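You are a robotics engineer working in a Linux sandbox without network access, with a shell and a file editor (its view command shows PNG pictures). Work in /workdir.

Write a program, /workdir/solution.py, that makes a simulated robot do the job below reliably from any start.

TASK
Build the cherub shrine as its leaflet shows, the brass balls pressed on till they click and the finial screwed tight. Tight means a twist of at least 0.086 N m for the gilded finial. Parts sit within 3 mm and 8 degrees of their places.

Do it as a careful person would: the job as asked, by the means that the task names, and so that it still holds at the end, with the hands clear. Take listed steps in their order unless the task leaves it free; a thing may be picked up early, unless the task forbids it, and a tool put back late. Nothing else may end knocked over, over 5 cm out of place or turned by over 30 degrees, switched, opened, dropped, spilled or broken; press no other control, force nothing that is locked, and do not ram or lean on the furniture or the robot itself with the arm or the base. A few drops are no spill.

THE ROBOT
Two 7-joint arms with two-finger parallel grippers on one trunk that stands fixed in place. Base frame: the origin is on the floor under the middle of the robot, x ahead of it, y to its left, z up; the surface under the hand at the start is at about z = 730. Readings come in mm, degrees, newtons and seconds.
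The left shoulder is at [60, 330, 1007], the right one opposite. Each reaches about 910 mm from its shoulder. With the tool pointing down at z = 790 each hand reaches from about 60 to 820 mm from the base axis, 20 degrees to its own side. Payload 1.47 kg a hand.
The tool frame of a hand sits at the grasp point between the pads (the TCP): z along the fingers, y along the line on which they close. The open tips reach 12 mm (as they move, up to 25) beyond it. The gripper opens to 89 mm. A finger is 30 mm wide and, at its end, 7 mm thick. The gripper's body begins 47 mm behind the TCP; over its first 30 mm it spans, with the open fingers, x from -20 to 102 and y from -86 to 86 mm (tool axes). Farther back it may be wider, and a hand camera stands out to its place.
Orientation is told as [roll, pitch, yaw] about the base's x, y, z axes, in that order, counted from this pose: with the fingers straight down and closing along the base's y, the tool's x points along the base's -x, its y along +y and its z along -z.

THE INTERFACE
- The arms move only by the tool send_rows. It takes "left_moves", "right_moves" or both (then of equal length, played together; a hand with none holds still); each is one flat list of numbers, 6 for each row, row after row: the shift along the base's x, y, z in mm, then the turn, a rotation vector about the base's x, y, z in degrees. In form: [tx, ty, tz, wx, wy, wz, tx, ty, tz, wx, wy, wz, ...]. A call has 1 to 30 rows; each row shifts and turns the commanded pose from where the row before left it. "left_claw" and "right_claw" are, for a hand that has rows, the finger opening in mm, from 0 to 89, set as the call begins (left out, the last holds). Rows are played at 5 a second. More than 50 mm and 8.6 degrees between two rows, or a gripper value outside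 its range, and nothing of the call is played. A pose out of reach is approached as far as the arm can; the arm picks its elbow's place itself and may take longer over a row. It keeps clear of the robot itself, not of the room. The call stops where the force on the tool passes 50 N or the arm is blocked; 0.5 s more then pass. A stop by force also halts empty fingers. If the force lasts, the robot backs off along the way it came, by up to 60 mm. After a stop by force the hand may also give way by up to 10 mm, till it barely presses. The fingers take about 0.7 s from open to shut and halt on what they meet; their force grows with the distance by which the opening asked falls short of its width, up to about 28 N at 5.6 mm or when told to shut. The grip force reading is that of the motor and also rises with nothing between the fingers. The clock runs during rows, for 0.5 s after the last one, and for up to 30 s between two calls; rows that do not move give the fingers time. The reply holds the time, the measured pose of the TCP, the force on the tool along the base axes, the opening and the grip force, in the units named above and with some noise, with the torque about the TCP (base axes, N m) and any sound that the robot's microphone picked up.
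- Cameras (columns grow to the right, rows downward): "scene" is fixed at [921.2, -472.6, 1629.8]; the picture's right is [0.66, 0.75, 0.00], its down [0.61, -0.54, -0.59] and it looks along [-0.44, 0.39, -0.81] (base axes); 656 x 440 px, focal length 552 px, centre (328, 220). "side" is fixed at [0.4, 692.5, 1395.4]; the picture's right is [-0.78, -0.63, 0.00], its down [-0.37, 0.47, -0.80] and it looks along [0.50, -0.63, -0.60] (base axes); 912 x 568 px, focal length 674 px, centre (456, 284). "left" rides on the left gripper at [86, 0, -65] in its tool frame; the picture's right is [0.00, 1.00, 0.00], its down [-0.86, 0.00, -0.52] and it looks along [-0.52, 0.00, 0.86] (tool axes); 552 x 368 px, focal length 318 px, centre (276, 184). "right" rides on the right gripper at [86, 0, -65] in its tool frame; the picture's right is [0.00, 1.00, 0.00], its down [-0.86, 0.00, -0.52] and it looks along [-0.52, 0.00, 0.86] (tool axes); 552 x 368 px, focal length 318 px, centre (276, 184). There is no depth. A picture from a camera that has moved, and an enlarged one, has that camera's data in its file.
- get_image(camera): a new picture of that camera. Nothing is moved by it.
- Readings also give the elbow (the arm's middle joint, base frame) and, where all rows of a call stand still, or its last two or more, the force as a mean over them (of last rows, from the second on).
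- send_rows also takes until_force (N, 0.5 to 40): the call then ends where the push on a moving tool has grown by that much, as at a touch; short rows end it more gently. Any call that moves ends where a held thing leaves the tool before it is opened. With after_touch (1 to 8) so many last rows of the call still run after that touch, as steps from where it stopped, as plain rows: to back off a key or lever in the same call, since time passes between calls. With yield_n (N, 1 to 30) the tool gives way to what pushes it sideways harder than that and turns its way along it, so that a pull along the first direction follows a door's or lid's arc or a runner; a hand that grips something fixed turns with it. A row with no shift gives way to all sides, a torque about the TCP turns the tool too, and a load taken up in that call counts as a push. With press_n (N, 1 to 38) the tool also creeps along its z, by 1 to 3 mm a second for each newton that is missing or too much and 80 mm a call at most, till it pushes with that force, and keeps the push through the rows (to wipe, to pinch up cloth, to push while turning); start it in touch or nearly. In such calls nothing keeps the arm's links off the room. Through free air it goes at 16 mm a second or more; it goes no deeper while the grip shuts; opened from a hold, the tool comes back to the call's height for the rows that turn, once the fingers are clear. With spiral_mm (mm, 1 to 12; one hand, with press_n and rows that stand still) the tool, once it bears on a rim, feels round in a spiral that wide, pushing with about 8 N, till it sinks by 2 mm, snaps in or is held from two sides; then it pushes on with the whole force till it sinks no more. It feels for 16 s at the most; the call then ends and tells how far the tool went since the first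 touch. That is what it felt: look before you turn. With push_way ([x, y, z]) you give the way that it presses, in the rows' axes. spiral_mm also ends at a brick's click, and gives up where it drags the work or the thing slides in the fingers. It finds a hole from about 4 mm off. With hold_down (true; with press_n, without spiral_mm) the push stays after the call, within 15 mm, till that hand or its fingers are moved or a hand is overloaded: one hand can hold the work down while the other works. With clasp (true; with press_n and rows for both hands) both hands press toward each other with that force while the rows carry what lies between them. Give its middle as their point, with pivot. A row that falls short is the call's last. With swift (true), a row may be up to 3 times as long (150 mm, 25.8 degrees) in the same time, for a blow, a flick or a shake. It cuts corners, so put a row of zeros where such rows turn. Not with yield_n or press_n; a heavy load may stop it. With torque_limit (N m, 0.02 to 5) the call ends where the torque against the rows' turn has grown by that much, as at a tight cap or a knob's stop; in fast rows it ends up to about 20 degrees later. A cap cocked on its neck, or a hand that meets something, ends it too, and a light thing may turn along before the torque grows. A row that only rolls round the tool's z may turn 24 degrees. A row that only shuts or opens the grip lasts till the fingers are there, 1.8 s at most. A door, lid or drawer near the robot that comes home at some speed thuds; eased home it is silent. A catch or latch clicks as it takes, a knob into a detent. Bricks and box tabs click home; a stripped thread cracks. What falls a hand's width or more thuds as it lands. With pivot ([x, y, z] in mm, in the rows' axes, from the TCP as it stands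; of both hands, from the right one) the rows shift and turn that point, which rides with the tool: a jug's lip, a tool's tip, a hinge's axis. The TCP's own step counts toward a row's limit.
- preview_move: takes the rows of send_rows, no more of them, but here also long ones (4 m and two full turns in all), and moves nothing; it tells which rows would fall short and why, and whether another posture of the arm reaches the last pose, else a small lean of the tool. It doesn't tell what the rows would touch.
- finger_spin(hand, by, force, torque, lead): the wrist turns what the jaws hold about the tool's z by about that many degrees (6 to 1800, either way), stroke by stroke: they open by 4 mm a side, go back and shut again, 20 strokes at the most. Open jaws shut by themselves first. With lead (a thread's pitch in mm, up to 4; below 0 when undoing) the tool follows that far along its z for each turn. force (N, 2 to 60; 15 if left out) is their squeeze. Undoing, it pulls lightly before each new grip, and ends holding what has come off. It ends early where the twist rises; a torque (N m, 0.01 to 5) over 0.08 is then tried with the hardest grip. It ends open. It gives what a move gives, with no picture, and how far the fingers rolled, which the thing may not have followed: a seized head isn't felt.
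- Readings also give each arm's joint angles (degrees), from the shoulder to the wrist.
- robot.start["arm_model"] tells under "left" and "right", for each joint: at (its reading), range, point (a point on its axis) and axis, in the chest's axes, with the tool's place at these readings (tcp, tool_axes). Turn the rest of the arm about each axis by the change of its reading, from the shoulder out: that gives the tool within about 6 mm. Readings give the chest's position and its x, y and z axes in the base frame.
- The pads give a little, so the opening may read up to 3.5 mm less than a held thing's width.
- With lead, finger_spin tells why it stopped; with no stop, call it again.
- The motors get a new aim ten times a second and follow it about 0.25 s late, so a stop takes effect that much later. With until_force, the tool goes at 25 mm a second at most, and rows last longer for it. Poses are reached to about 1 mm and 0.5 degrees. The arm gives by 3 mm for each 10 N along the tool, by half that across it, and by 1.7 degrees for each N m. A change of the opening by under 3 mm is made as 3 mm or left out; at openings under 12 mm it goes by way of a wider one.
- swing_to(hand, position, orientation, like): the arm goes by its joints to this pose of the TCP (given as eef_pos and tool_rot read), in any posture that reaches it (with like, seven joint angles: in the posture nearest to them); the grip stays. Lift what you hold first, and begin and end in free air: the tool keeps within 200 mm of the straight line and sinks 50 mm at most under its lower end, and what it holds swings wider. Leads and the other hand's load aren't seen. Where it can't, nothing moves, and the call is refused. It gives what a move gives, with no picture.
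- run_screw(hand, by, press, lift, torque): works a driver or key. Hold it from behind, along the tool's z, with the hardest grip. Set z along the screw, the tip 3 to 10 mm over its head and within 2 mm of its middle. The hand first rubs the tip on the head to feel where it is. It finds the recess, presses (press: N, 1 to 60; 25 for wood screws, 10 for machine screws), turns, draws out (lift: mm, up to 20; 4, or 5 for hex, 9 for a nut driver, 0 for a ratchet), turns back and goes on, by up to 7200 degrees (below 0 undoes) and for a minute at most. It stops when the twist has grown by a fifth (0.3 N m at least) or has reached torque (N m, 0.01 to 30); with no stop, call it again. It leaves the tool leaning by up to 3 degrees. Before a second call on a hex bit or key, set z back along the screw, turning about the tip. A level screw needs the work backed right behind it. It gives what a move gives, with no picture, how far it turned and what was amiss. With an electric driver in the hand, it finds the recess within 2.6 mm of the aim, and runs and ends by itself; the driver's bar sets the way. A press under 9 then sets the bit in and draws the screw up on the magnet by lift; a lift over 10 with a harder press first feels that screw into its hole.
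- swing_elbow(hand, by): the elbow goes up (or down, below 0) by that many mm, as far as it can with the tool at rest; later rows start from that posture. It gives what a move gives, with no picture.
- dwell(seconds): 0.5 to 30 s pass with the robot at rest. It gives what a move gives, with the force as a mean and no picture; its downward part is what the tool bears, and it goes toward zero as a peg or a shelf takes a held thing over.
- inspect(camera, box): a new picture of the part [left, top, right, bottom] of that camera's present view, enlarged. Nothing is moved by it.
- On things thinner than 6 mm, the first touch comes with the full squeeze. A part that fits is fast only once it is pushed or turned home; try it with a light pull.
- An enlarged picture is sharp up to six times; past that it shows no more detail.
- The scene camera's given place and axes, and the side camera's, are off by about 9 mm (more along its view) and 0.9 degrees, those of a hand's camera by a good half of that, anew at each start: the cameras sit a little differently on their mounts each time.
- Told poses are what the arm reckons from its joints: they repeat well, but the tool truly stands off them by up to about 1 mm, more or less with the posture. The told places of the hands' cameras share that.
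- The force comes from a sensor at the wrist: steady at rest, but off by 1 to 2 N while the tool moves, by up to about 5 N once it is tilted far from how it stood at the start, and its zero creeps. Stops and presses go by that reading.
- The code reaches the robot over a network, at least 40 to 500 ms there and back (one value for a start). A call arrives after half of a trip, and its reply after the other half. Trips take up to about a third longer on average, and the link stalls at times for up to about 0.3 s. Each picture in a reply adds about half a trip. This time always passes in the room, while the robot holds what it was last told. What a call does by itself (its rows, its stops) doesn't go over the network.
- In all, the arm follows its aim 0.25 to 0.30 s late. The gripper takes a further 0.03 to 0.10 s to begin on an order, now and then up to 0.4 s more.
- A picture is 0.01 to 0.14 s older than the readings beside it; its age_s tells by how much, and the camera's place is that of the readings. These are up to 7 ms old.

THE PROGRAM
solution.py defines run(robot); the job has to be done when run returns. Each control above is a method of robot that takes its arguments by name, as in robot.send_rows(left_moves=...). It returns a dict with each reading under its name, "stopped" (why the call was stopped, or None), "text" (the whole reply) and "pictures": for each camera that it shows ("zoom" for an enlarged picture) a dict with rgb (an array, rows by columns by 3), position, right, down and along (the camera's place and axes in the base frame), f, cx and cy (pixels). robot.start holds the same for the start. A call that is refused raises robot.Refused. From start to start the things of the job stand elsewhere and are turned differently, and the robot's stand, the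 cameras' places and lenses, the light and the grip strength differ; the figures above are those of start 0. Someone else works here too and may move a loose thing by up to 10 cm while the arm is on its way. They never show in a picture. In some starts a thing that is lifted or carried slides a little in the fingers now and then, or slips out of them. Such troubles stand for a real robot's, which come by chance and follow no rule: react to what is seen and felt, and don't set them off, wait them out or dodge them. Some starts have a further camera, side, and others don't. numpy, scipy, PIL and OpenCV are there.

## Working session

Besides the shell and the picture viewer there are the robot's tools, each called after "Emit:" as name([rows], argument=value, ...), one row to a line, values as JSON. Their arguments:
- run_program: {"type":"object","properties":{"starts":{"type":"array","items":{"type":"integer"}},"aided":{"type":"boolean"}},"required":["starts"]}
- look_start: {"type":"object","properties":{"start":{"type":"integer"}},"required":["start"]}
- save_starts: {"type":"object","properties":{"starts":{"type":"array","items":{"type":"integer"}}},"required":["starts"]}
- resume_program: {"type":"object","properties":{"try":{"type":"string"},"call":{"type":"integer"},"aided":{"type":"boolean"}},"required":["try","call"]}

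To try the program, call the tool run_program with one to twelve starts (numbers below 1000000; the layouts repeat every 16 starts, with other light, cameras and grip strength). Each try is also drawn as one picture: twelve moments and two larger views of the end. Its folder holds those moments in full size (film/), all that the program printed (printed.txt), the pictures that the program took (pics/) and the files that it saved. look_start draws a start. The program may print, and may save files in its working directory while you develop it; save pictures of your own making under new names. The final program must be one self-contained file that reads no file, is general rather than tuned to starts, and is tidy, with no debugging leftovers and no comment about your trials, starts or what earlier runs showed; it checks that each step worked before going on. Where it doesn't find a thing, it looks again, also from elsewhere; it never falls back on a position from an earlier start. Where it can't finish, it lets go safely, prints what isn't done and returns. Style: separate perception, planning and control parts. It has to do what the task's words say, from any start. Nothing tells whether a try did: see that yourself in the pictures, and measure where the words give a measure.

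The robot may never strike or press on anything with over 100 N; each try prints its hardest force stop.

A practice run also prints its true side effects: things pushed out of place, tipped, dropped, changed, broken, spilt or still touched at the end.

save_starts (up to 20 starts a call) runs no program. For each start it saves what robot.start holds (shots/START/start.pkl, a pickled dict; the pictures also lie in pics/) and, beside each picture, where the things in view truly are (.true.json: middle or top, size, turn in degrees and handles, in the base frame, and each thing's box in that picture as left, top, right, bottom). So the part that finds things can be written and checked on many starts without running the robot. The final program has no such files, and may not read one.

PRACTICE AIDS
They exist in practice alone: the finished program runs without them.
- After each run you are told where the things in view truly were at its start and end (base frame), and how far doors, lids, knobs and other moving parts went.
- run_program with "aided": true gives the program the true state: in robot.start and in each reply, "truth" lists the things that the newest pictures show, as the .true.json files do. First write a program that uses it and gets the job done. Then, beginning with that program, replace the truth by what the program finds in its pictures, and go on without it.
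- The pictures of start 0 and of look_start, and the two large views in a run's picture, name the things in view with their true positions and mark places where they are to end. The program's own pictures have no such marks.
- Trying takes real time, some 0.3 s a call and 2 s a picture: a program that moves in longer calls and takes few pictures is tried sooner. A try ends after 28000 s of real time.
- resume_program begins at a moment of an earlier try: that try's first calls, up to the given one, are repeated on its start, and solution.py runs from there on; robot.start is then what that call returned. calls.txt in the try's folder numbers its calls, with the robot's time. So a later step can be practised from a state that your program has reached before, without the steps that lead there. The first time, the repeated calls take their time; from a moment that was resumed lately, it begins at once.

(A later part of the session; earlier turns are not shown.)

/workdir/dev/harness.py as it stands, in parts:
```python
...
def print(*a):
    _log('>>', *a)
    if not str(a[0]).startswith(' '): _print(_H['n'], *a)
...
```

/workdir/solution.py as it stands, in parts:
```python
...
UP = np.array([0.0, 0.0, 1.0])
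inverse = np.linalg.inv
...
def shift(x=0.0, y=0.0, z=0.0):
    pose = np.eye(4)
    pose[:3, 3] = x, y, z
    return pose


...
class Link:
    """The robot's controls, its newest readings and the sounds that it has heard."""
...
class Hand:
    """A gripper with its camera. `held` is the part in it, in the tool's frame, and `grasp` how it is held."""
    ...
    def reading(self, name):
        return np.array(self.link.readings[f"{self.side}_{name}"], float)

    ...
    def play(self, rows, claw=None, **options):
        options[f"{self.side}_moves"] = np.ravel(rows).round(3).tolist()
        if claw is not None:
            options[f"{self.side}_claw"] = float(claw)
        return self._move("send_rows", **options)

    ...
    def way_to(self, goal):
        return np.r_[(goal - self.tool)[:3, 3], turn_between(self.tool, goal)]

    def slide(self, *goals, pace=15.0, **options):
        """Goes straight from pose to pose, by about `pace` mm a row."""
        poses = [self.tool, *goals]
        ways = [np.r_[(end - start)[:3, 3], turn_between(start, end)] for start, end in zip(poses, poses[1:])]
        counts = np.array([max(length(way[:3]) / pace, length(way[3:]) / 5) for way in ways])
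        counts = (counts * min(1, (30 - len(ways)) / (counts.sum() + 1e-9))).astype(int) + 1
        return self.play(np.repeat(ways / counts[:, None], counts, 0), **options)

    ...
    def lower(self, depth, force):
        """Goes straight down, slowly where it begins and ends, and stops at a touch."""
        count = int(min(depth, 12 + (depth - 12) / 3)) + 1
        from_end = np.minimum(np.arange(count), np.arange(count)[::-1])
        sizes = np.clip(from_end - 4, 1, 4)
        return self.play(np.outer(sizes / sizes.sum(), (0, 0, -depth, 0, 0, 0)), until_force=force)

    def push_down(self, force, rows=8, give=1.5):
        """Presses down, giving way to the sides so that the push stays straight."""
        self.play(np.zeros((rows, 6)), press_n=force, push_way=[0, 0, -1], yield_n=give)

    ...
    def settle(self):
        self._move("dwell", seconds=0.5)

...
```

View /tmp/s1.png

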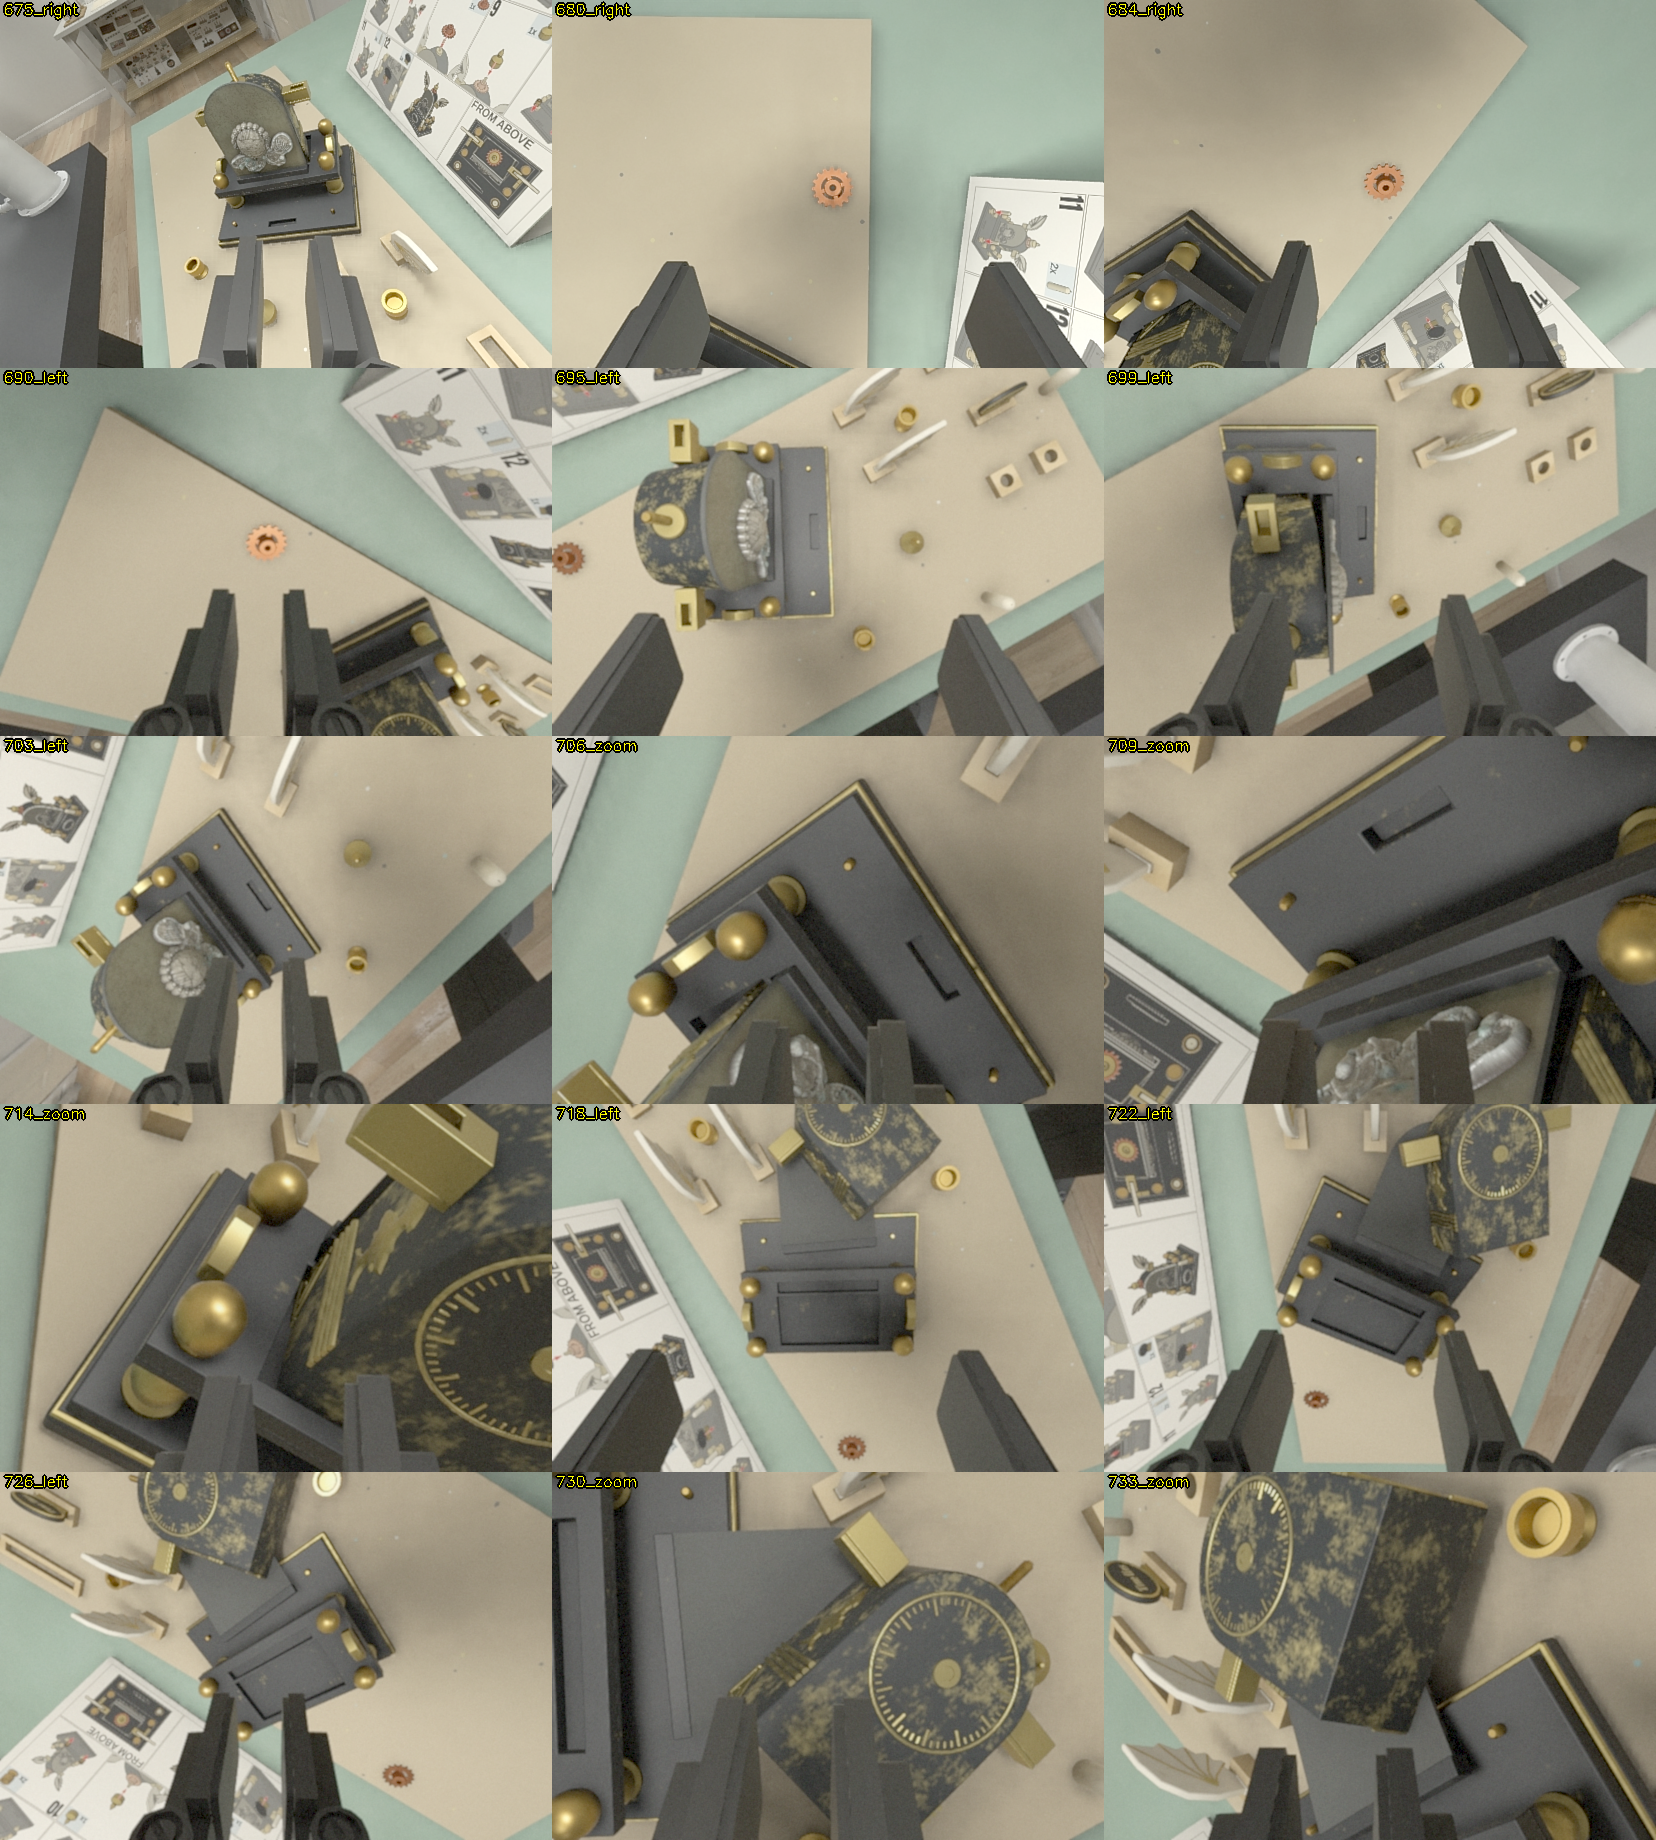

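```bash
cd /workdir; grep -h "peck gilded finial\|peck finial" runs/0[45]*/log.txt | awk '{print}' | head -90; grep -n "FINIAL" src/20_kit.py src/55_grasp.py | cut -c1-220
```

```text
>> peck finial IN [-0.06 -0.04 -6.8  -0.03  0.32 -0.3 ]
>> peck finial IN [-0.21  0.73 -6.08 -0.02 -0.02  0.  ]
>> peck finial IN [-0.77  0.29 -6.19  0.15  0.2  -0.1 ]
>> peck finial IN [-0.34  0.31 -6.31 -0.24  0.38  0.2 ]
>> peck finial IN [-0.9  -0.3  -6.76 -0.12  0.36 -0.1 ]
>> peck finial IN [-0.31  0.23 -5.97 -0.16 -0.32  0.42]
>> peck finial IN [-0.81 -0.18 -6.13  0.01 -0.25  0.41]
>> peck finial IN [ 0.03  0.39 -6.06  0.    0.25 -0.01]
>> peck finial IN [-0.47  1.29 -7.03 -0.07  0.17  0.2 ]
>> peck finial IN [ 0.42  0.39 -7.56  0.08 -0.21  0.4 ]
>> peck finial IN [ 0.05  0.13 -6.17 -0.01  0.23  0.  ]
>> peck finial IN [ 0.4   0.2  -6.17 -0.07 -0.5   0.13]
>> peck finial IN [ 0.16 -0.19 -6.79 -0.2  -0.36 -0.31]
>> peck finial IN [ 0.   -0.66 -5.64 -0.08  0.18  0.1 ]
>> peck finial IN [ 0.18  0.21 -6.58 -0.07 -0.08 -0.  ]
>> peck finial IN [ 0.55  0.56 -6.69  0.19  0.33 -0.31]
>> peck finial IN [ 0.34 -0.   -6.39  0.18  0.03 -0.  ]
>> peck finial IN [-0.14  0.04 -6.73  0.05  0.16  0.09]
>> peck finial IN [ 0.26  0.13 -6.73 -0.09 -0.05  0.01]
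>> peck finial IN [ 0.12  1.53 -6.84  0.02  0.19  0.09]
>> peck finial IN [-0.05  0.36 -6.85  0.16  0.1  -0.1 ]
>> peck finial IN [-0.99  0.49 -7.2   0.24  0.35 -0.  ]
>> peck finial IN [-0.35 -0.35 -5.93  0.08 -0.24 -0.19]
>> peck finial IN [-0.19 -0.63 -6.38 -0.01  0.2  -0.  ]
>> peck finial rim [-0.46 -0.16 -9.   -0.03 -0.06  0.32]
>> peck finial rim [ -1.46  -0.76 -11.9    0.11   0.22  -0.11]
>> peck finial IN [ 0.04  0.74 -8.2   0.04  0.15 -0.2 ]
>> peck finial IN [-0.55 -0.01 -6.08  0.01  0.23 -0.1 ]
>> peck finial IN [-0.39 -0.16 -6.01  0.13 -0.09  0.4 ]
>> peck finial IN [ 0.04  0.36 -6.76  0.12  0.13 -0.  ]
>> peck finial IN [-0.15  0.56 -6.84 -0.11 -0.11  0.  ]
>> peck finial IN [ 0.16 -0.44 -6.03 -0.13  0.18 -0.09]
>> peck finial IN [ 0.52  1.1  -7.55  0.09  0.34  0.38]
>> peck finial rim [-0.29  0.45 -8.89 -0.09  0.09  0.3 ]
>> peck finial IN [-0.59 -0.25 -8.09 -0.14  0.17 -0.2 ]
>> peck finial IN [-0.39  0.35 -8.08  0.25  0.17 -0.03]
>> peck finial IN [-0.3   0.44 -6.4   0.12  0.2   0.09]
>> peck finial IN [-0.65 -0.44 -8.24  0.1  -0.11 -0.31]
>> peck finial IN [-0.36  0.23 -6.72 -0.18  0.05 -0.  ]
>> peck finial IN [-0.69  0.54 -6.31 -0.06  0.13  0.2 ]
>> peck finial IN [-0.35 -0.04 -6.93 -0.03  0.49 -0.1 ]
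>> peck finial IN [ 0.05  0.25 -6.69 -0.12 -0.16  0.01]
>> peck finial IN [-0.63 -0.36 -5.65  0.2   0.27  0.39]
>> peck finial IN [-0.07  0.05 -6.48  0.26 -0.06 -0.41]
>> peck finial IN [-0.42  1.03 -7.4   0.06  0.32 -0.1 ]
>> peck finial IN [-0.85  0.05 -6.7   0.19  0.06 -0.4 ]
>> peck finial IN [-0.83 -0.08 -6.4   0.13  0.21 -0.22]
>> peck finial IN [ 0.18  0.22 -7.45 -0.09 -0.14  0.1 ]
>> peck finial IN [-0.29  0.36 -6.93 -0.11  0.2   0.19]
>> peck finial IN [ 0.38  0.02 -7.05 -0.26  0.02  0.01]
>> peck finial IN [-0.49  0.   -6.82  0.25  0.17  0.01]
>> peck finial IN [ 0.14  0.44 -6.88  0.12  0.31 -0.23]
>> peck finial IN [-0.56  0.18 -6.81 -0.12  0.09 -0.09]
>> peck finial IN [-0.5  -0.25 -6.23  0.19  0.1  -0.21]
>> peck finial IN [-0.53  0.44 -7.98 -0.18  0.19 -0.  ]
>> peck finial IN [-0.4  -0.08 -6.01  0.33 -0.04 -0.01]
>> peck finial IN [-1.11 -0.04 -6.23 -0.02 -0.21 -0.  ]
src/20_kit.py:186:FINIAL = Kind("finial", "brass", Shape(Lathe(
src/20_kit.py:209:SMALL = (LEG, BALL, CUP, FINIAL, CANDLE, COG, WING, MEDALLION)
src/20_kit.py:239:    Step(FINIAL, shift(0, 27.7, 191), 10),
src/55_grasp.py:287:                most = {FINIAL: 2, BALL: 16, CASE: 16}.get(self.kind, np.inf)
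```

```bash
cd /workdir; cat src/37_tumble.py; sed -n '1,400p' src/58_route.py | grep -n "def viewpoint" -A38
```

```text
# ---------------------------------------------------------------------------
# Perception: finding a part that has fallen and may lean on anything
# ---------------------------------------------------------------------------

DIRECTIONS = 8


@lru_cache(maxsize=None)
def samples_of(shape, count=70):
    """Points on a shape's surface and on its sharp edges, both told from its middle; then the
    surface's normals, the edges' directions and the normals of each edge's two faces."""
    points = np.random.default_rng(0).uniform(shape.low - 1, shape.high + 1, (20000, 3))
    points = points[abs(shape.distance(points) - 0.6) < 0.4]
    chosen = [points[0]]
    while len(chosen) < count:
        chosen.append(points[length(points[:, None] - chosen).min(1).argmax()])
    slopes = [shape.distance(chosen + step) - shape.distance(chosen - step) for step in 0.2 * np.eye(3)]
    edges = shape.edges[shape.sharp]
    run = np.r_[0, np.cumsum(length(edges[:, 1] - edges[:, 0]))]
    share, index = np.modf(np.interp((np.arange(count) + 0.5) * run[-1] / count, run, range(len(run))))
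    starts, ends, first, second = edges[index.astype(int)].transpose(1, 0, 2)
    return np.array([chosen - shape.middle, starts + share[:, None] * (ends - starts) - shape.middle,
                     unit(np.transpose(slopes)), unit(ends - starts), first, second], np.float32)


class Space:
    """The distance to the known bodies, on a grid over the table round a point."""

    CELL = 4.0

    def __init__(self, bodies, centre, radius):
        self.centre, self.low = centre, np.r_[centre[:2] - radius, TABLE_HEIGHT - 4 * self.CELL]
        size = (np.array([2 * radius, 2 * radius, 200]) / self.CELL).astype(int)
        self.grid = self.low + self.CELL * np.moveaxis(np.indices(size), 0, -1)
        self.room = np.reshape([distance_to(bodies, slab.reshape(-1, 3)) for slab in self.grid], size)

    def distance(self, points):
        cells = np.moveaxis((points - self.low) / self.CELL + 0.5, -1, 0).astype(int)
        return self.room.take(np.ravel_multi_index(cells, self.room.shape, mode="clip"))


class Clues:
    """What a view shows of a kind's colour and of edges, less what the scene's bodies account for."""

    def __init__(self, kind, view, scene, space):
        self.view, self.size, self.pixel = view, view.rgb.shape[:2], view.pixel_size(space.centre)
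        self.depths = self._depths(space)
        self.colour, self.edges = self._sharp = self._colour(kind, scene), self._edges(scene)

    def _cells(self, pixels):
        columns, rows = np.moveaxis(pixels + 0.5, -1, 0).astype(int)
        return np.ravel_multi_index((rows, columns), self.size, mode="clip")

    def _depths(self, space):
        """How far each pixel sees."""
        skin = space.grid[abs(space.room + space.CELL / 2) <= space.CELL / 2]
        depths = np.full(self.size, 1e4, np.float32)
        np.minimum.at(depths.ravel(), self._cells(self.view.project(skin)), length(skin - self.view.eye))
        depths = ndimage.minimum_filter(depths, int(1.3 * space.CELL / self.pixel) + 1)
        depths[Carving.cover(self.view, []) > 0] = depths[[0, -1]] = depths[:, [0, -1]] = 0
        return depths

    def _colour(self, kind, scene):
        """From 1 where a pixel speaks for the part to -1 where it shows the bare bench."""
        pixels = np.indices(self.size)[::-1].reshape(2, -1).T

        def over(body):
            return body.distance(self.view.on_level(pixels, body.bounds[1][2] - 1), 0).reshape(self.size) == 0

        def behind(bodies):
            return Carving.cover(self.view, bodies) > 0

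        def has(colour):
            return colours_of(self.view) >> COLOURS.index(colour) & 1 > 0

        others = scene.hiders([scene.board])
        alike = [body for body in others if body is not scene.stands
                 and (body.kind.colour in (kind.colour, "print", "gilded") or kind.colour == "gilded")]
        cases = [np.where(over(scene.board), has("board"), has("table")), behind(alike) | ~over(scene.table),
                 has(kind.colour), behind(others)]
        return np.select(cases, [-1, 0, 1, -0.3], 0.6 * (kind in FLAT)).astype(np.float32)

    def _edges(self, scene):
        """For each direction, how clearly each pixel has an unknown edge."""
        unknown = np.ones(self.size, bool)
        for body in scene.bodies([scene.wall]):
            trace = Trace(body, self.view, scene.hiders([body]), int(6 * body.shape.radius))
            unknown.ravel()[self._cells(self.view.project(transform(body.pose, trace.points)))] = False
        unknown = ndimage.distance_transform_edt(unknown) > 1 + 1.5 / self.pixel
        across, down, faint = slopes_of(self.view, 1.0)
        powers = np.float32([length(across * np.sin(angle) - down * np.cos(angle)) ** 2
                             for angle in np.arange(DIRECTIONS) * np.pi / DIRECTIONS])
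        return unknown * np.maximum(powers - 4 * np.roll(powers, DIRECTIONS // 2, 0), 0) / (powers + faint ** 2)

    def blur(self, spread):
        """Lets the clues count from so far off."""
        def blurred(image, times):
            return cv2.GaussianBlur(image, (0, 0), times * spread / self.pixel)

        self.colour = blurred(self._sharp[0], 0.5)
        self.edges = np.array([blurred(edges, 1) - blurred(edges, 3) for edges in self._sharp[1]])
        self.edges *= np.hypot(spread / self.pixel, 1.5)

    def colour_at(self, points):
        return self.colour.take(self._cells(self.view.project(points)))

    def rate(self, points, marks, normals, ways, first, second):
        """How well each of many poses of a part is borne out, given its samples at each."""
        def dot(one, other):
            return np.einsum("...i,...i", one, other)

        def seen(places):
            sights, pixels = self.view.eye - places, self.view.project(places)
            cells, depths = self._cells(pixels), np.sqrt(dot(sights, sights))
            return pixels, cells, sights * ((depths < self.depths.take(cells) + 5) / depths)[..., None]

        _, cells, sights = seen(points)
        colour = 3 * np.maximum(dot(normals, sights), 0) * self.colour.take(cells)
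        pixels, cells, sights = seen(marks)
        angles = np.angle((self.view.project(marks + ways) - pixels) @ (1, 1j))
        cells += np.rint(angles * DIRECTIONS / np.pi).astype(int) % DIRECTIONS * self.depths.size
        edges = (np.maximum(dot(first, sights), dot(second, sights)) > 0) * self.edges.take(cells)
        return (colour + edges).mean(1)


def tumbled(kind, views, scene, centre, radius, count=4000):
    """Poses in which a part that touches the scene would account for the views, with scores, the best first.

    Many random poses are each improved by small random steps, and ever fewer of them are kept.
    """
    shape, random = kind.shape, np.random.default_rng(0)
    space = Space([*scene.bodies(), scene.footing], centre, radius + shape.radius)
    clues = [Clues(kind, view, scene, space) for view in views]

    def rated(turns, places):
        samples = samples_of(shape)[:, None] @ turns.transpose(0, 2, 1)
        samples[:2] += places[:, None]
        gaps = space.distance(samples[:2]).min((0, 2))
        misfit = np.maximum(np.maximum(gaps, -2 * gaps) - 4, 0)
        return np.mean([clue.rate(*samples) for clue in clues], 0) - 0.03 * misfit

    places = space.grid[(space.room > 1) & (space.room < 4 + 0.7 * shape.radius)]
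    places = places[length((places - centre)[:, :2]) < radius]
    odds = np.exp(4 * np.mean([clue.colour_at(places) for clue in clues], 0, float))
    turns, places = Rotation.random(count, random).as_matrix(), random.choice(places, count, p=odds / odds.sum())
    for stage, spread in enumerate(np.geomspace(1 + shape.radius / 12, 1.2, 4)):
        for clue in clues:
            clue.blur(spread)
        scores = rated(turns, places)
        for _ in range(10 * 2 ** stage):
            size = (2, len(places))
            spins, steps = spread * random.normal(size=(*size, 3)) * random.exponential(size=(*size, 1))
            tried = Rotation.from_rotvec(2.5 * spins / shape.radius).as_matrix() @ turns
            rivals = rated(tried, places + steps)
            better = rivals > scores
            turns[better], places[better], scores[better] = tried[better], (places + steps)[better], rivals[better]
        best = np.argsort(-scores)[:len(scores) // 4]
        turns, places, scores = turns[best], places[best], scores[best]
    poses = np.tile(np.eye(4), (len(places), 1, 1))
    poses[:, :3, :3], poses[:, :3, 3] = turns, places - turns @ shape.middle
    return [(score, Thing(shape, pose, kind)) for score, pose in zip(scores, poses)]


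def find_fallen(kind, views, scene, centre, radius, least, hints=()):
    """A part in whatever pose within a radius of a point; None if no pose scores the `least`.

    The `hints` are guesses that are tried in any case.
    """
    def fitted(thing):
        reach = 1.5 + kind.shape.radius / 50
        result = fit(thing, views, np.repeat([reach, np.degrees(3 * reach / kind.shape.radius)], 3), reach, hiders)
        sunk = -distance_to([scene.table, scene.footing], transform(result.pose, kind.shape.corners)).min()
        return replace(result, support=result.support - 0.03 * max(sunk - 4, 0))

    def best_of(results):
        best = max(results, key=lambda result: result.evidence)
        return Thing(kind.shape, best.pose, kind, best.support)

    proposed = tumbled(kind, views, scene, centre, radius) if views else []
    guesses, results, hiders = [], [], scene.hiders()
    for score, thing in proposed:
        if score > max(0.5 * proposed[0][0], least) and not any(map(thing.is_like, guesses)):
            guesses.append(thing)
    if not guesses:
        return None
    thing = best_of(map(fitted, [*hints, *guesses[:6]]))
    flips = [0 * UP, *180 * np.eye(3), *[share * TOOTH * UP for share in (0.25, 0.5, 0.75) if kind is COG]]
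    for _ in range(2):
        guesses = [thing.at(turned(thing.pose, thing.pose[:3, :3] @ flip, thing.heart)) for flip in flips]
        results += map(fitted, rightly_facing(guesses, views, hiders))
        thing = best_of(results)
    return scene.at_rest(thing)
66:def viewpoint(arm, start, point, distance, bodies, earlier, apart):
67-    """The cost and the tool's pose of the best look down at a point, by an angle `apart` from earlier eyes."""
68-    slants = [(0, 0)] + list(itertools.product((15, 30, 45), range(0, 360, 45)))
69-    turns = [turn(z=bearing) @ turn(y=slant) @ turn(z=roll - bearing)
70-             for slant, bearing in slants for roll in range(0, 360, 30)]
71-    cameras = shift(*point) @ turns @ DOWN @ shift(z=-distance)
72-    tools, eyes = cameras @ inverse(CAMERA), cameras[:, :3, 3]
73-    postures, spare = arm.postures(tools)
74-    costs = strain(spare) + 0.2 * angle_between(eyes - point, UP) + abs(postures - start).max(1) / 55
75-    for eye in earlier:
76-        costs += 0.6 * np.maximum(apart - angle_between(eyes - point, eye - point), 0)
77-    sights = np.linspace(point + 40 * unit(eyes - point), eyes, 12, axis=1)
78-    solid = [body for body in bodies if body.shape is not HEADROOM]
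79-    costs += 15 - clearance(np.dstack([sights, np.zeros(sights.shape[:2])]), solid, 15)
80-    costs[room_at(arm, postures, np.r_[hand_balls(WIDEST), hand_balls(15)], bodies) < MARGIN] = np.inf
81-    return costs.min(), tools[costs.argmin()]
82-
83-
84-def vantages(arm, above, load, bodies):
85-    """Poses beside the one above a seat, in free air, the nearest first."""
86-    ahead = turn(z=yaw_of(above))
87-    offsets = sorted(itertools.product(range(-135, 136, 45), range(-135, 136, 45), (0, 40, 100)), key=length)
88-    tools = np.array([shift(*transform(ahead, offset)) @ above for offset in offsets])
89-    postures, spare = arm.postures(tools)
90-    usable = (spare > 3) & (abs(postures - postures[0]).max(1) < 60) & (room_at(arm, postures, load, bodies) > 15)
91-    usable[0] = True
92-    return tools[usable]
93-
94-
95-def showing(arm, start, held):
96-    """The poses in which one hand holds a part up, leaning as it does, and the other one sees it from the side."""
97-    x, _, z = arm.tools(start[None])[0, 2, :3]
98-    lean = np.degrees(np.arctan2(x, -z)).clip(-65, 65)
99-    tools = shift(420, 150 * arm.outward, 1130) @ [turn(z=0), turn(z=180)] @ DOWN @ turn(y=lean)
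100-    postures, spare = arm.postures(tools)
101-    tool = tools[(strain(spare) + abs(postures - start).max(1) / 55).argmin()]
102-    sight = shift(*transform(tool, held.middle)) @ turn(z=90 * arm.outward) @ DOWN @ turn(y=-55)
103-    return tool, sight @ shift(z=-330) @ turn(z=90) @ inverse(CAMERA)
```

```bash
cd /workdir; grep -c "peck finial rim" runs/*/log.txt | grep -v ":0"; for f in $(grep -l "peck finial rim" runs/0[45]*/log.txt); do echo == $f; grep -B8 -A14 -m1 "peck finial rim" $f | grep -v "FIT\|^CK" | sed -E "s/(left|right) joints allow.*\]//" | cut -c1-210; done; sed -n '186,192p' src/20_kit.py; grep -n "^COG" -A8 src/20_kit.py | cut -c1-200; grep -n "^CASE" -A10 src/20_kit.py | cut -c1-200
```

```text
runs/048_start88/log.txt:2
runs/048_start95/log.txt:1
== runs/048_start88/log.txt
737 t1209/1591 l dwell  -> [497.0 99.7 977.8] [0.0 5.0 45.1] F[0.2 0.5 0.6] g26.0  
738 l inspect {'box': [183.7, 191.0, 369.2, 314.6]}
739 t1211/1593 l send_rows {moves: 2x[-0.4 -0.4 -6.3 -0.2 0.5 -0.1]} -> [496.8 99.7 971.1] [0.3 5.7 44.6] F[0.2 0.3 0.7] g26.0  
740 t1214/1601 l send_rows {until_force: 7 moves: 14x[0.0 0.0 -15.1 0.0 0.0 0.0]} -> [497.1 99.5 966.6] [0.1 5.5 44.6] F[-0.1 0.2 1.0] g26.0 T[-0.02 0.04 -0.01] stopped in row 10 (left hand): TOUCH
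741 t1215/1607 l send_rows {press_n: 5 push_way: [0 0 -1] yield_n: 1 moves: 5x[0.0 0.0 0.0 0.0 0.0 0.0]} -> [497.1 99.5 966.5] [0.3 5.5 44.7] F[0.0 0.4 5.0] g26.0 T[-0.04 0.02 0.0] 
>> peck finial rim [-0.46 -0.16 -9.   -0.03 -0.06  0.32]
742 t1217/1612 l send_rows {moves: 3x[0.0 0.0 6.0 0.0 0.0 0.0]} -> [497.0 99.4 969.7] [0.3 5.5 44.7] F[0.1 0.5 0.4] g26.0  
743 t1218/1614 l send_rows {moves: 1x[0.6 0.9 1.8 -0.0 -0.1 0.3]} -> [497.1 100.6 971.7] [0.3 5.5 45.2] F[0.1 0.7 0.4] g26.0  
744 t1219/1615 l send_rows {moves: 1x[0.3 -0.2 -0.1 -0.0 -0.0 -0.1]} -> [497.0 100.5 971.6] [0.3 5.5 45.2] F[0.2 0.7 0.5] g26.0  
745 t1220/1616 l send_rows {moves: 1x[0.4 -0.1 -0.1 -0.0 -0.0 -0.1]} -> [498.3 100.0 971.6] [0.3 5.5 45.2] F[0.3 0.8 0.2] g26.0  
746 t1221/1616 l send_rows {moves: 1x[-0.4 0.2 -0.1 -0.0 -0.0 -0.1]} -> [498.2 100.1 971.6] [0.3 5.5 44.7] F[0.4 0.6 0.4] g26.0  
747 t1222/1617 l send_rows {moves: 1x[-0.3 0.1 -0.1 -0.0 -0.0 0.2]} -> [497.1 100.5 971.5] [0.3 5.5 44.7] F[0.3 0.3 0.3] g26.0  
748 t1223/1618 l send_rows {moves: 1x[0.3 -0.1 0.0 -0.0 -0.0 0.2]} -> [497.2 100.5 971.5] [0.3 5.5 45.2] F[0.5 0.5 0.7] g26.0  
749 t1224/1619 l send_rows {moves: 1x[0.3 -0.1 0.0 -0.0 -0.0 -0.1]} -> [498.0 100.0 971.3] [0.3 5.5 45.2] F[0.1 0.5 0.3] g26.0  
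750 t1226/1625 l send_rows {until_force: 7 moves: 14x[0.0 0.0 -15.3 0.0 0.0 0.0]} -> [498.0 100.0 969.2] [0.3 5.5 45.2] F[0.2 0.3 0.4] g26.0 T[-0.04 0.07 -0.01] stopped in row 8 (left hand): TOUCH
751 t1228/1631 l send_rows {press_n: 5 push_way: [0 0 -1] yield_n: 1 moves: 5x[0.0 0.0 0.0 0.0 0.0 0.0]} -> [498.1 100.1 969.4] [0.0 5.4 45.1] F[-0.8 0.4 5.2] g26.0 T[-0.02 0.1 -0.01] 
>> peck finial rim [ -1.46  -0.76 -11.9    0.11   0.22  -0.11]
752 t1229/1635 l send_rows {moves: 2x[0.0 0.0 4.0 0.0 0.0 0.0]} -> [497.4 100.3 970.7] [0.1 5.5 45.2] F[-0.1 0.2 0.4] g26.0  
753 t1230/1636 l send_rows {moves: 1x[-0.9 -1.1 0.8 0.1 0.1 -0.2]} -> [496.7 98.7 971.5] [0.1 5.5 44.7] F[0.1 0.4 0.2] g26.0  
754 t1231/1637 l send_rows {moves: 1x[-0.1 0.3 0.0 0.1 0.0 0.2]} -> [495.9 99.3 971.2] [0.1 5.5 45.2] F[0.1 0.3 0.4] g26.0  
== runs/048_start95/log.txt
524 t781/993 l dwell  -> [488.2 -86.4 977.6] [-0.2 7.0 30.2] F[0.4 -0.1 0.0] g25.7  
525 l inspect {'box': [180.8, 204.0, 366.1, 327.6]}
526 t783/995 l send_rows {moves: 2x[0.5 -0.1 -6.1 0.1 0.1 -0.2]} -> [488.8 -87.0 971.3] [0.1 7.1 29.7] F[0.1 0.1 0.1] g25.7  
527 t785/1004 l send_rows {until_force: 7 moves: 14x[0.0 0.0 -15.3 0.0 0.0 0.0]} -> [489.1 -87.1 966.5] [0.2 7.0 29.7] F[0.3 -0.1 0.8] g25.7 T[0.12 0.06 0.01] stopped in row 10 (left hand): TOUCH
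528 t787/1011 l send_rows {press_n: 5 push_way: [0 0 -1] yield_n: 1 moves: 5x[0.0 0.0 0.0 0.0 0.0 0.0]} -> [489.0 -87.0 966.4] [0.0 6.9 29.7] F[1.0 -0.8 4.2] g25.7 T[0.14 0.04 0.01] 
>> peck finial rim [-0.29  0.45 -8.89 -0.09  0.09  0.3 ]
529 t788/1016 l send_rows {moves: 3x[0.0 0.0 6.1 0.0 0.0 0.0]} -> [488.8 -86.8 968.7] [0.0 6.9 29.7] F[0.5 -0.6 0.3] g25.7  
530 t789/1018 l send_rows {moves: 1x[1.2 1.0 2.8 -0.1 0.1 0.3]} -> [490.2 -85.3 972.3] [-0.1 6.9 29.7] F[0.5 -0.3 0.4] g25.7  
531 t790/1019 l send_rows {moves: 1x[-0.1 -0.3 -0.5 -0.0 0.1 0.2]} -> [489.4 -86.1 971.3] [0.0 6.8 30.2] F[0.4 -0.3 0.7] g25.7  
532 t791/1020 l send_rows {moves: 1x[0.4 0.2 0.1 -0.1 0.1 -0.1]} -> [490.1 -85.2 971.3] [-0.1 6.9 30.2] F[0.6 -0.2 0.3] g25.7  
533 t792/1021 l send_rows {moves: 1x[-0.1 -0.4 0.1 -0.0 0.1 -0.1]} -> [490.6 -86.4 971.9] [0.3 7.5 29.7] F[0.8 0.0 0.1] g25.7  
534 t792/1022 l send_rows {moves: 1x[-0.4 0.4 -0.2 -0.0 -0.3 0.2]} -> [489.8 -85.7 971.4] [-0.1 6.9 30.2] F[0.7 -0.2 0.2] g25.7  
535 t795/1030 l send_rows {until_force: 7 moves: 14x[0.0 0.0 -15.4 0.0 0.0 0.0]} -> [489.3 -86.3 965.6] [0.0 6.8 30.2] F[0.2 -0.9 0.6] g25.7 T[0.1 -0.02 0.0] stopped in row 11 (left hand): TOUCH
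>> peck finial IN [-0.59 -0.25 -8.09 -0.14  0.17 -0.2 ]
536 t859/1191 l finger_spin {by: 1440 torque: 0.1 lead: 1} -> [492.8 -80.2 980.6] [6.2 -4.3 159.7] F[0.1 -0.9 0.0] g10.8 T[0.12 -0.02 0.0] fingers rolled: 770.0 strokes: 5 stopped: the grip shut on nothing
537 t920/1422 l finger_spin {by: 1440 torque: 0.1 lead: 1} -> [494.8 -80.3 979.5] [-6.7 1.8 -40.3] F[-0.2 -0.6 0.0] g17.3  fingers rolled: 1100.0 strokes: 7
538 t965/1574 l finger_spin {by: 1440 torque: 0.1 lead: 1} -> [495.8 -80.0 978.2] [6.4 2.4 106.7] F[-0.2 -0.2 -0.3] g17.3 T[0.01 0.05 0.01] fingers rolled: 384.0 strokes: 5 stopped: the twist at the wrist rose 
539 t966/1576 l send_rows {moves: 2x[0.0 0.0 0.0 0.0 0.0 0.0] claw: 36.6} -> [495.8 -80.1 978.2] [6.4 2.4 106.7] F[0.2 0.0 -0.4] g35.9  
540 t968/1577 l send_rows {moves: 6x[6.6 5.0 69.5 0.0 0.0 0.0]} -> [502.6 -74.5 1047.5] [6.4 2.4 106.7] F[0.7 -0.5 -0.2] g35.9  
FINIAL = Kind("finial", "brass", Shape(Lathe(
    [(0, 12), (3.2, 12), (3.2, 0), (12.2, 0), (12.8, 1.5), (12.8, 12.7), (4, 19.7), (5.5, 24), (1, 33.7), (0, 33.7)])),
    [Grip((0, 0, 8.5), 25.6, (7, 5), (6, 10.5))], 11, (STANDING, LYING, ON_ITS_TIP), round=True)

CUP = Kind("cup", "brass", Shape(Lathe(
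    [(0, 8), (2.7, 8), (2.7, 0), (11, 0), (11, 2), (7.5, 4), (7.5, 9), (11, 11), (11, 23), (8.3, 23), (7.4, 22),
     (7.4, 11.2), (0, 11.2)])),
181:COG = Kind("cog", "red", Shape(
182-    Prism(_TEETH, 0, 2.9, [oval(22, 22)]), Lathe([(3.27, 0), (8, 0), (8, 11), (7, 12), (3.27, 12)])),
183-    [Grip((0, 0, 9), 16, (5, 3.5), (6, 10.5)), Grip((0, 0, 2), 37, (1.5,), cost=8),
184-     Grip((0, 0, 1.5), 37, (5,), (10.5,), cost=MAKESHIFT)], 23, round=True)
185-
186-FINIAL = Kind("finial", "brass", Shape(Lathe(
187-    [(0, 12), (3.2, 12), (3.2, 0), (12.2, 0), (12.8, 1.5), (12.8, 12.7), (4, 19.7), (5.5, 24), (1, 33.7), (0, 33.7)])),
188-    [Grip((0, 0, 8.5), 25.6, (7, 5), (6, 10.5))], 11, (STANDING, LYING, ON_ITS_TIP), round=True)
189-
145:CASE = Kind("timer case", "gilded", Shape(
146-    Taper(arch(93.8, 0, 123.7), arch(81.3, 0, 117.7), -25, 25),
147-    *[box(27.2, 13.8, 82, 98, 56.4 * side, 4, holes=[rectangle(15.2, 7.2, 59 * side, 4)]) for side in SIDES],
148-    Lathe([(0, 119), (9.8, 119), (9.8, 125), (0, 125)]), rod(2.8, 125, 148)),
149-    [Grip((0, 0, 108), 50, (14,)), Grip((0, 0, 138), 6, (10, 5), turned=CROSSWISE, cost=6),
150-     Grip((0, 0, 142), 6, (6,), (10.5,), turned=CROSSWISE, cost=25)]
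151-    + [Grip((66 * side, 4, 90), 16, (7,), turned=(90 * face, 0, 0), cost=10) for side in SIDES for face in SIDES],
152-    8, (STANDING, LYING, ON_ITS_BACK))
153-
154-BALL = Kind("ball", "brass", Shape(Lathe(
155-    [(0, 10), (2.5, 10), (2.5, 1.2), (3.5, 0), (8, 0), (8, 0.8), (9.1, 5), (9.55, 8.7), (9.3, 12.8),
```

```bash
cd /workdir; cat dev/mk.sh; cat dev/x9.py | head -60; cat dev/rs.sh; cat > dev/x12.py <<'E'
def _resume(robot):
    link = Link.__new__(Link); link.robot, link.readings, link.heard = robot, dict(robot.start), []
    link.readings['pictures'] = {'left': None}
    hand = Hand.__new__(Hand); hand.link, hand.side, hand.held = link, 'left', None
    hand.settle(); free = hand.reading('force')
    home = shift(z=-14) @ hand.tool
    def h(): return -hand.way_to(home)[2]
    def goto(x, y, z):
        goal = shift(*(x * home[:3, 0] + y * home[:3, 1]) * (1, 1, 0) + z * UP) @ home
        hand.slide(goal, pace=6); hand.play([0.6 * hand.way_to(goal)])
    def where(): return np.r_[(inverse(home) @ hand.tool)[:2, 3], h()].round(2)
    print('free', free, 'home', home[:3, 3], hand.reading('tool_rot'))
    for y, f in ((7, 3), (-7, 3), (7, 7)):
        goto(0, y, 17); hand.lower(11, f); print('flat', y, f, where(), hand.reading('force') - free)
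        hand.slide(shift(z=5) @ hand.tool, pace=3)
    for x, y in ((0, 0), (0, 0), (1.5, 0), (-1.5, 0), (0, 0)):
        goto(x, y, 17); hand.lower(18.5, 7); a = where(); hand.push_down(5, rows=5, give=1); b = where()
        hand.slide(shift(z=6) @ hand.tool, pace=3); hand.settle(); w = hand.reading('force') - free
        print('peck', x, y, a, b, 'lifted', where(), w.round(2))
        if w[2] < -0.9: break
E
dev/mk.sh dev/x12.py
```

```text
#!/bin/bash
# mk.sh [final | extra.py ...]
cd /workdir
python3 - "$@" <<'P'
import glob,sys
s='\n\n'.join(open(f).read().strip('\n')+'\n' for f in sorted(glob.glob('src/*.py')))
if sys.argv[1:]!=['final']: s+=''.join(open(f).read() for f in ['dev/harness.py']+sys.argv[1:])
open('solution.py','w').write(s); compile(s,'solution.py','exec')
P

def _resume(robot):
    import glob
    cks = sorted(glob.glob('/workdir/runs/053_start101/ck/*_do.pkl'))
    b = next(x[0] for x in map(_load, cks) if x[1].kind is PANEL)
    b.barred = []; b.studied = set()
    for hand in b.hands.values():
        hand.link.readings.update({k: v for k, v in robot.start.items() if k != 'pictures'})
    if os.path.exists('/tmp/b117.pkl'):
        b = _load('/tmp/b117.pkl'); b.barred = []
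        for hand in b.hands.values(): hand.link.readings.update({k: v for k, v in robot.start.items() if k != 'pictures'})
        b.finish()
    else:
        for hand in b.hands.values(): b.park(hand)
        for hand in b.hands.values():
            b.go(hand, shift(400, 170 * hand.arm.outward, 1180) @ DOWN @ turn(y=-40))
            hand.lens = hand.picture(); shots = []
            for gap, box in ((60, (96, 128, 456, 368)), (25, (141, 188, 411, 368))):
                hand.set_gap(gap); shots.append((hand.view(box), hand.gap))
            hand.mount = camera_mount(shots)
            hand.slide(shift(330, 170 * hand.arm.outward, 1180) @ DOWN, claw=15); hand.settle()
            hand.cast = colour_cast(hand.view())
        b.find_again(b.scene.shrine[0])
        old = [t for t in b.scene.loose if t.kind is PANEL][0]
        b.scene.loose.remove(old)
        b.find_again(old.at(shift(592, -25, 742)))
        _dump(b, 'b117.pkl')
    set_gap = Hand.set_gap
    def peek(hand, opening):
        if opening == 0:
            for cam in ('scene', 'side'):
                v = robot.get_image(camera=cam)['pictures'][cam]
                T = np.eye(4); T[:3] = np.column_stack([v[k] for k in ('right', 'down', 'along', 'position')])
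                c = View(v, T).project(hand.tool[:3, 3]); box = [float(x) for x in (c[0] - 60, c[1] - 40, c[0] + 60, c[1] + 40)]
                robot.inspect(camera=cam, box=box)
            hand.picture((141, 188, 411, 368))
        set_gap(hand, opening)
        if opening == 0: hand.picture((141, 188, 411, 368)); _print('gap', hand.gap, hand.reading('force'))
    Hand.set_gap = peek
    try: b.do(STEPS[11]); _print('ok')
    except Setback as e: _print(e)
#!/bin/bash
# rs.sh RUN CKPREFIX [last step count]
cd /workdir; f=$(ls /workdir/runs/$1/ck/$2* | head -1)
cat > dev/x1.py <<P

def _resume(robot):
    b = _load('$f')[0]; b.vain_hunts = 0; b.studied = set(); b.strayed = getattr(b, "strayed", set()); b.setbacks = 0
    $4
    class Done(Exception): pass
    accept = Builder.accept
    def stop(s, part):
        accept(s, part)
        if len(s.scene.shrine) >= ${3:-99}: raise Done
    Builder.accept = stop
    try: b.build()
    except Done: pass
    b.finish(); print(len(b.scene.shrine), b.faults)
P
dev/mk.sh dev/x1.py; echo $f
```

Emit:
resume_program(try="062_start140", call=505)

```text
start 140: the program ran to its end; ended at 756 s after 19 calls; force stops 0; side effects: shrine finial is still touched; picture: runs/063_start140/film.png
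truly, at the start (base frame, mm): black plinth middle [448.0, 87.0, 777.0], turned -5.0 degrees; turned leg middle [349.0, 365.0, 757.0], turned -173.0 degrees; turned leg middle [327.0, 278.0, 757.0], turned 174.0 degrees; turned leg middle [288.0, 210.0, 740.0], turned -86.0 degrees; turned leg middle [409.0, 303.0, 757.0], turned -117.0 degrees; black deck middle [480.0, 325.0, 757.0], turned -90.0 degrees; gilded timer case middle [657.0, 385.0, 816.0], turned 145.0 degrees; cherub panel middle [617.0, -200.0, 807.0], turned -90.0 degrees; resin wing middle [610.0, -72.0, 775.0], turned -90.0 degrees; candle cup middle [377.0, -168.0, 753.0], turned -142.0 degrees; little candle middle [606.0, -300.0, 737.0], turned 180.0 degrees; resin wing middle [540.0, -72.0, 775.0], turned -90.0 degrees; candle cup middle [551.0, -313.0, 742.0], turned -176.0 degrees; little candle middle [607.0, -9.0, 766.0], turned -117.0 degrees; halo cog middle [603.0, 265.0, 748.0], turned -78.0 degrees; oval medallion middle [540.0, -190.0, 764.0], turned -90.0 degrees
truly, at the end (base frame, mm): black plinth middle [448.0, 87.0, 777.0], turned -4.0 degrees; turned leg middle [378.0, 82.0, 777.0], turned 171.0 degrees; turned leg middle [382.0, 142.0, 777.0], turned 114.0 degrees; turned leg middle [517.0, 72.0, 777.0], turned -41.0 degrees; turned leg middle [522.0, 131.0, 777.0], turned 138.0 degrees; black deck middle [449.0, 106.0, 807.0], turned -4.0 degrees; gilded timer case middle [449.0, 114.0, 873.0], turned -4.0 degrees; cherub panel middle [446.0, 77.0, 861.0], turned -4.0 degrees; resin wing middle [364.0, 124.0, 916.0], turned 176.0 degrees; candle cup middle [377.0, -168.0, 753.0], turned -142.0 degrees; little candle middle [606.0, -300.0, 737.0], turned 180.0 degrees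; resin wing middle [535.0, 112.0, 915.0], turned -4.0 degrees; candle cup middle [551.0, -313.0, 742.0], turned -176.0 degrees; little candle middle [607.0, -9.0, 766.0], turned -117.0 degrees; halo cog middle [450.0, 114.0, 930.0], turned -92.0 degrees; oval medallion middle [540.0, -190.0, 764.0], turned -90.0 degrees
1 free [-0.6  0.4  0.4] home [452.6 114.9 956.3] [ 0.2  6.6 15. ]
4 flat 7 3 [ 2.13  6.39 14.4 ] [0.1 0.2 0.5]
8 flat -7 3 [ 1.94 -6.81 14.4 ] [ 0.3 -0.1  0.6]
12 flat 7 7 [ 1.14  6.95 14.3 ] [0.  0.5 0.8]
19 peck 0 0 [0.84 0.08 9.2 ] [1.31 0.11 8.9 ] lifted [ 1.65  0.43 11.7 ] [-0.2 -0.3 -1.9]
calls 19 robot s 755.7 real 61 cpu 1
```

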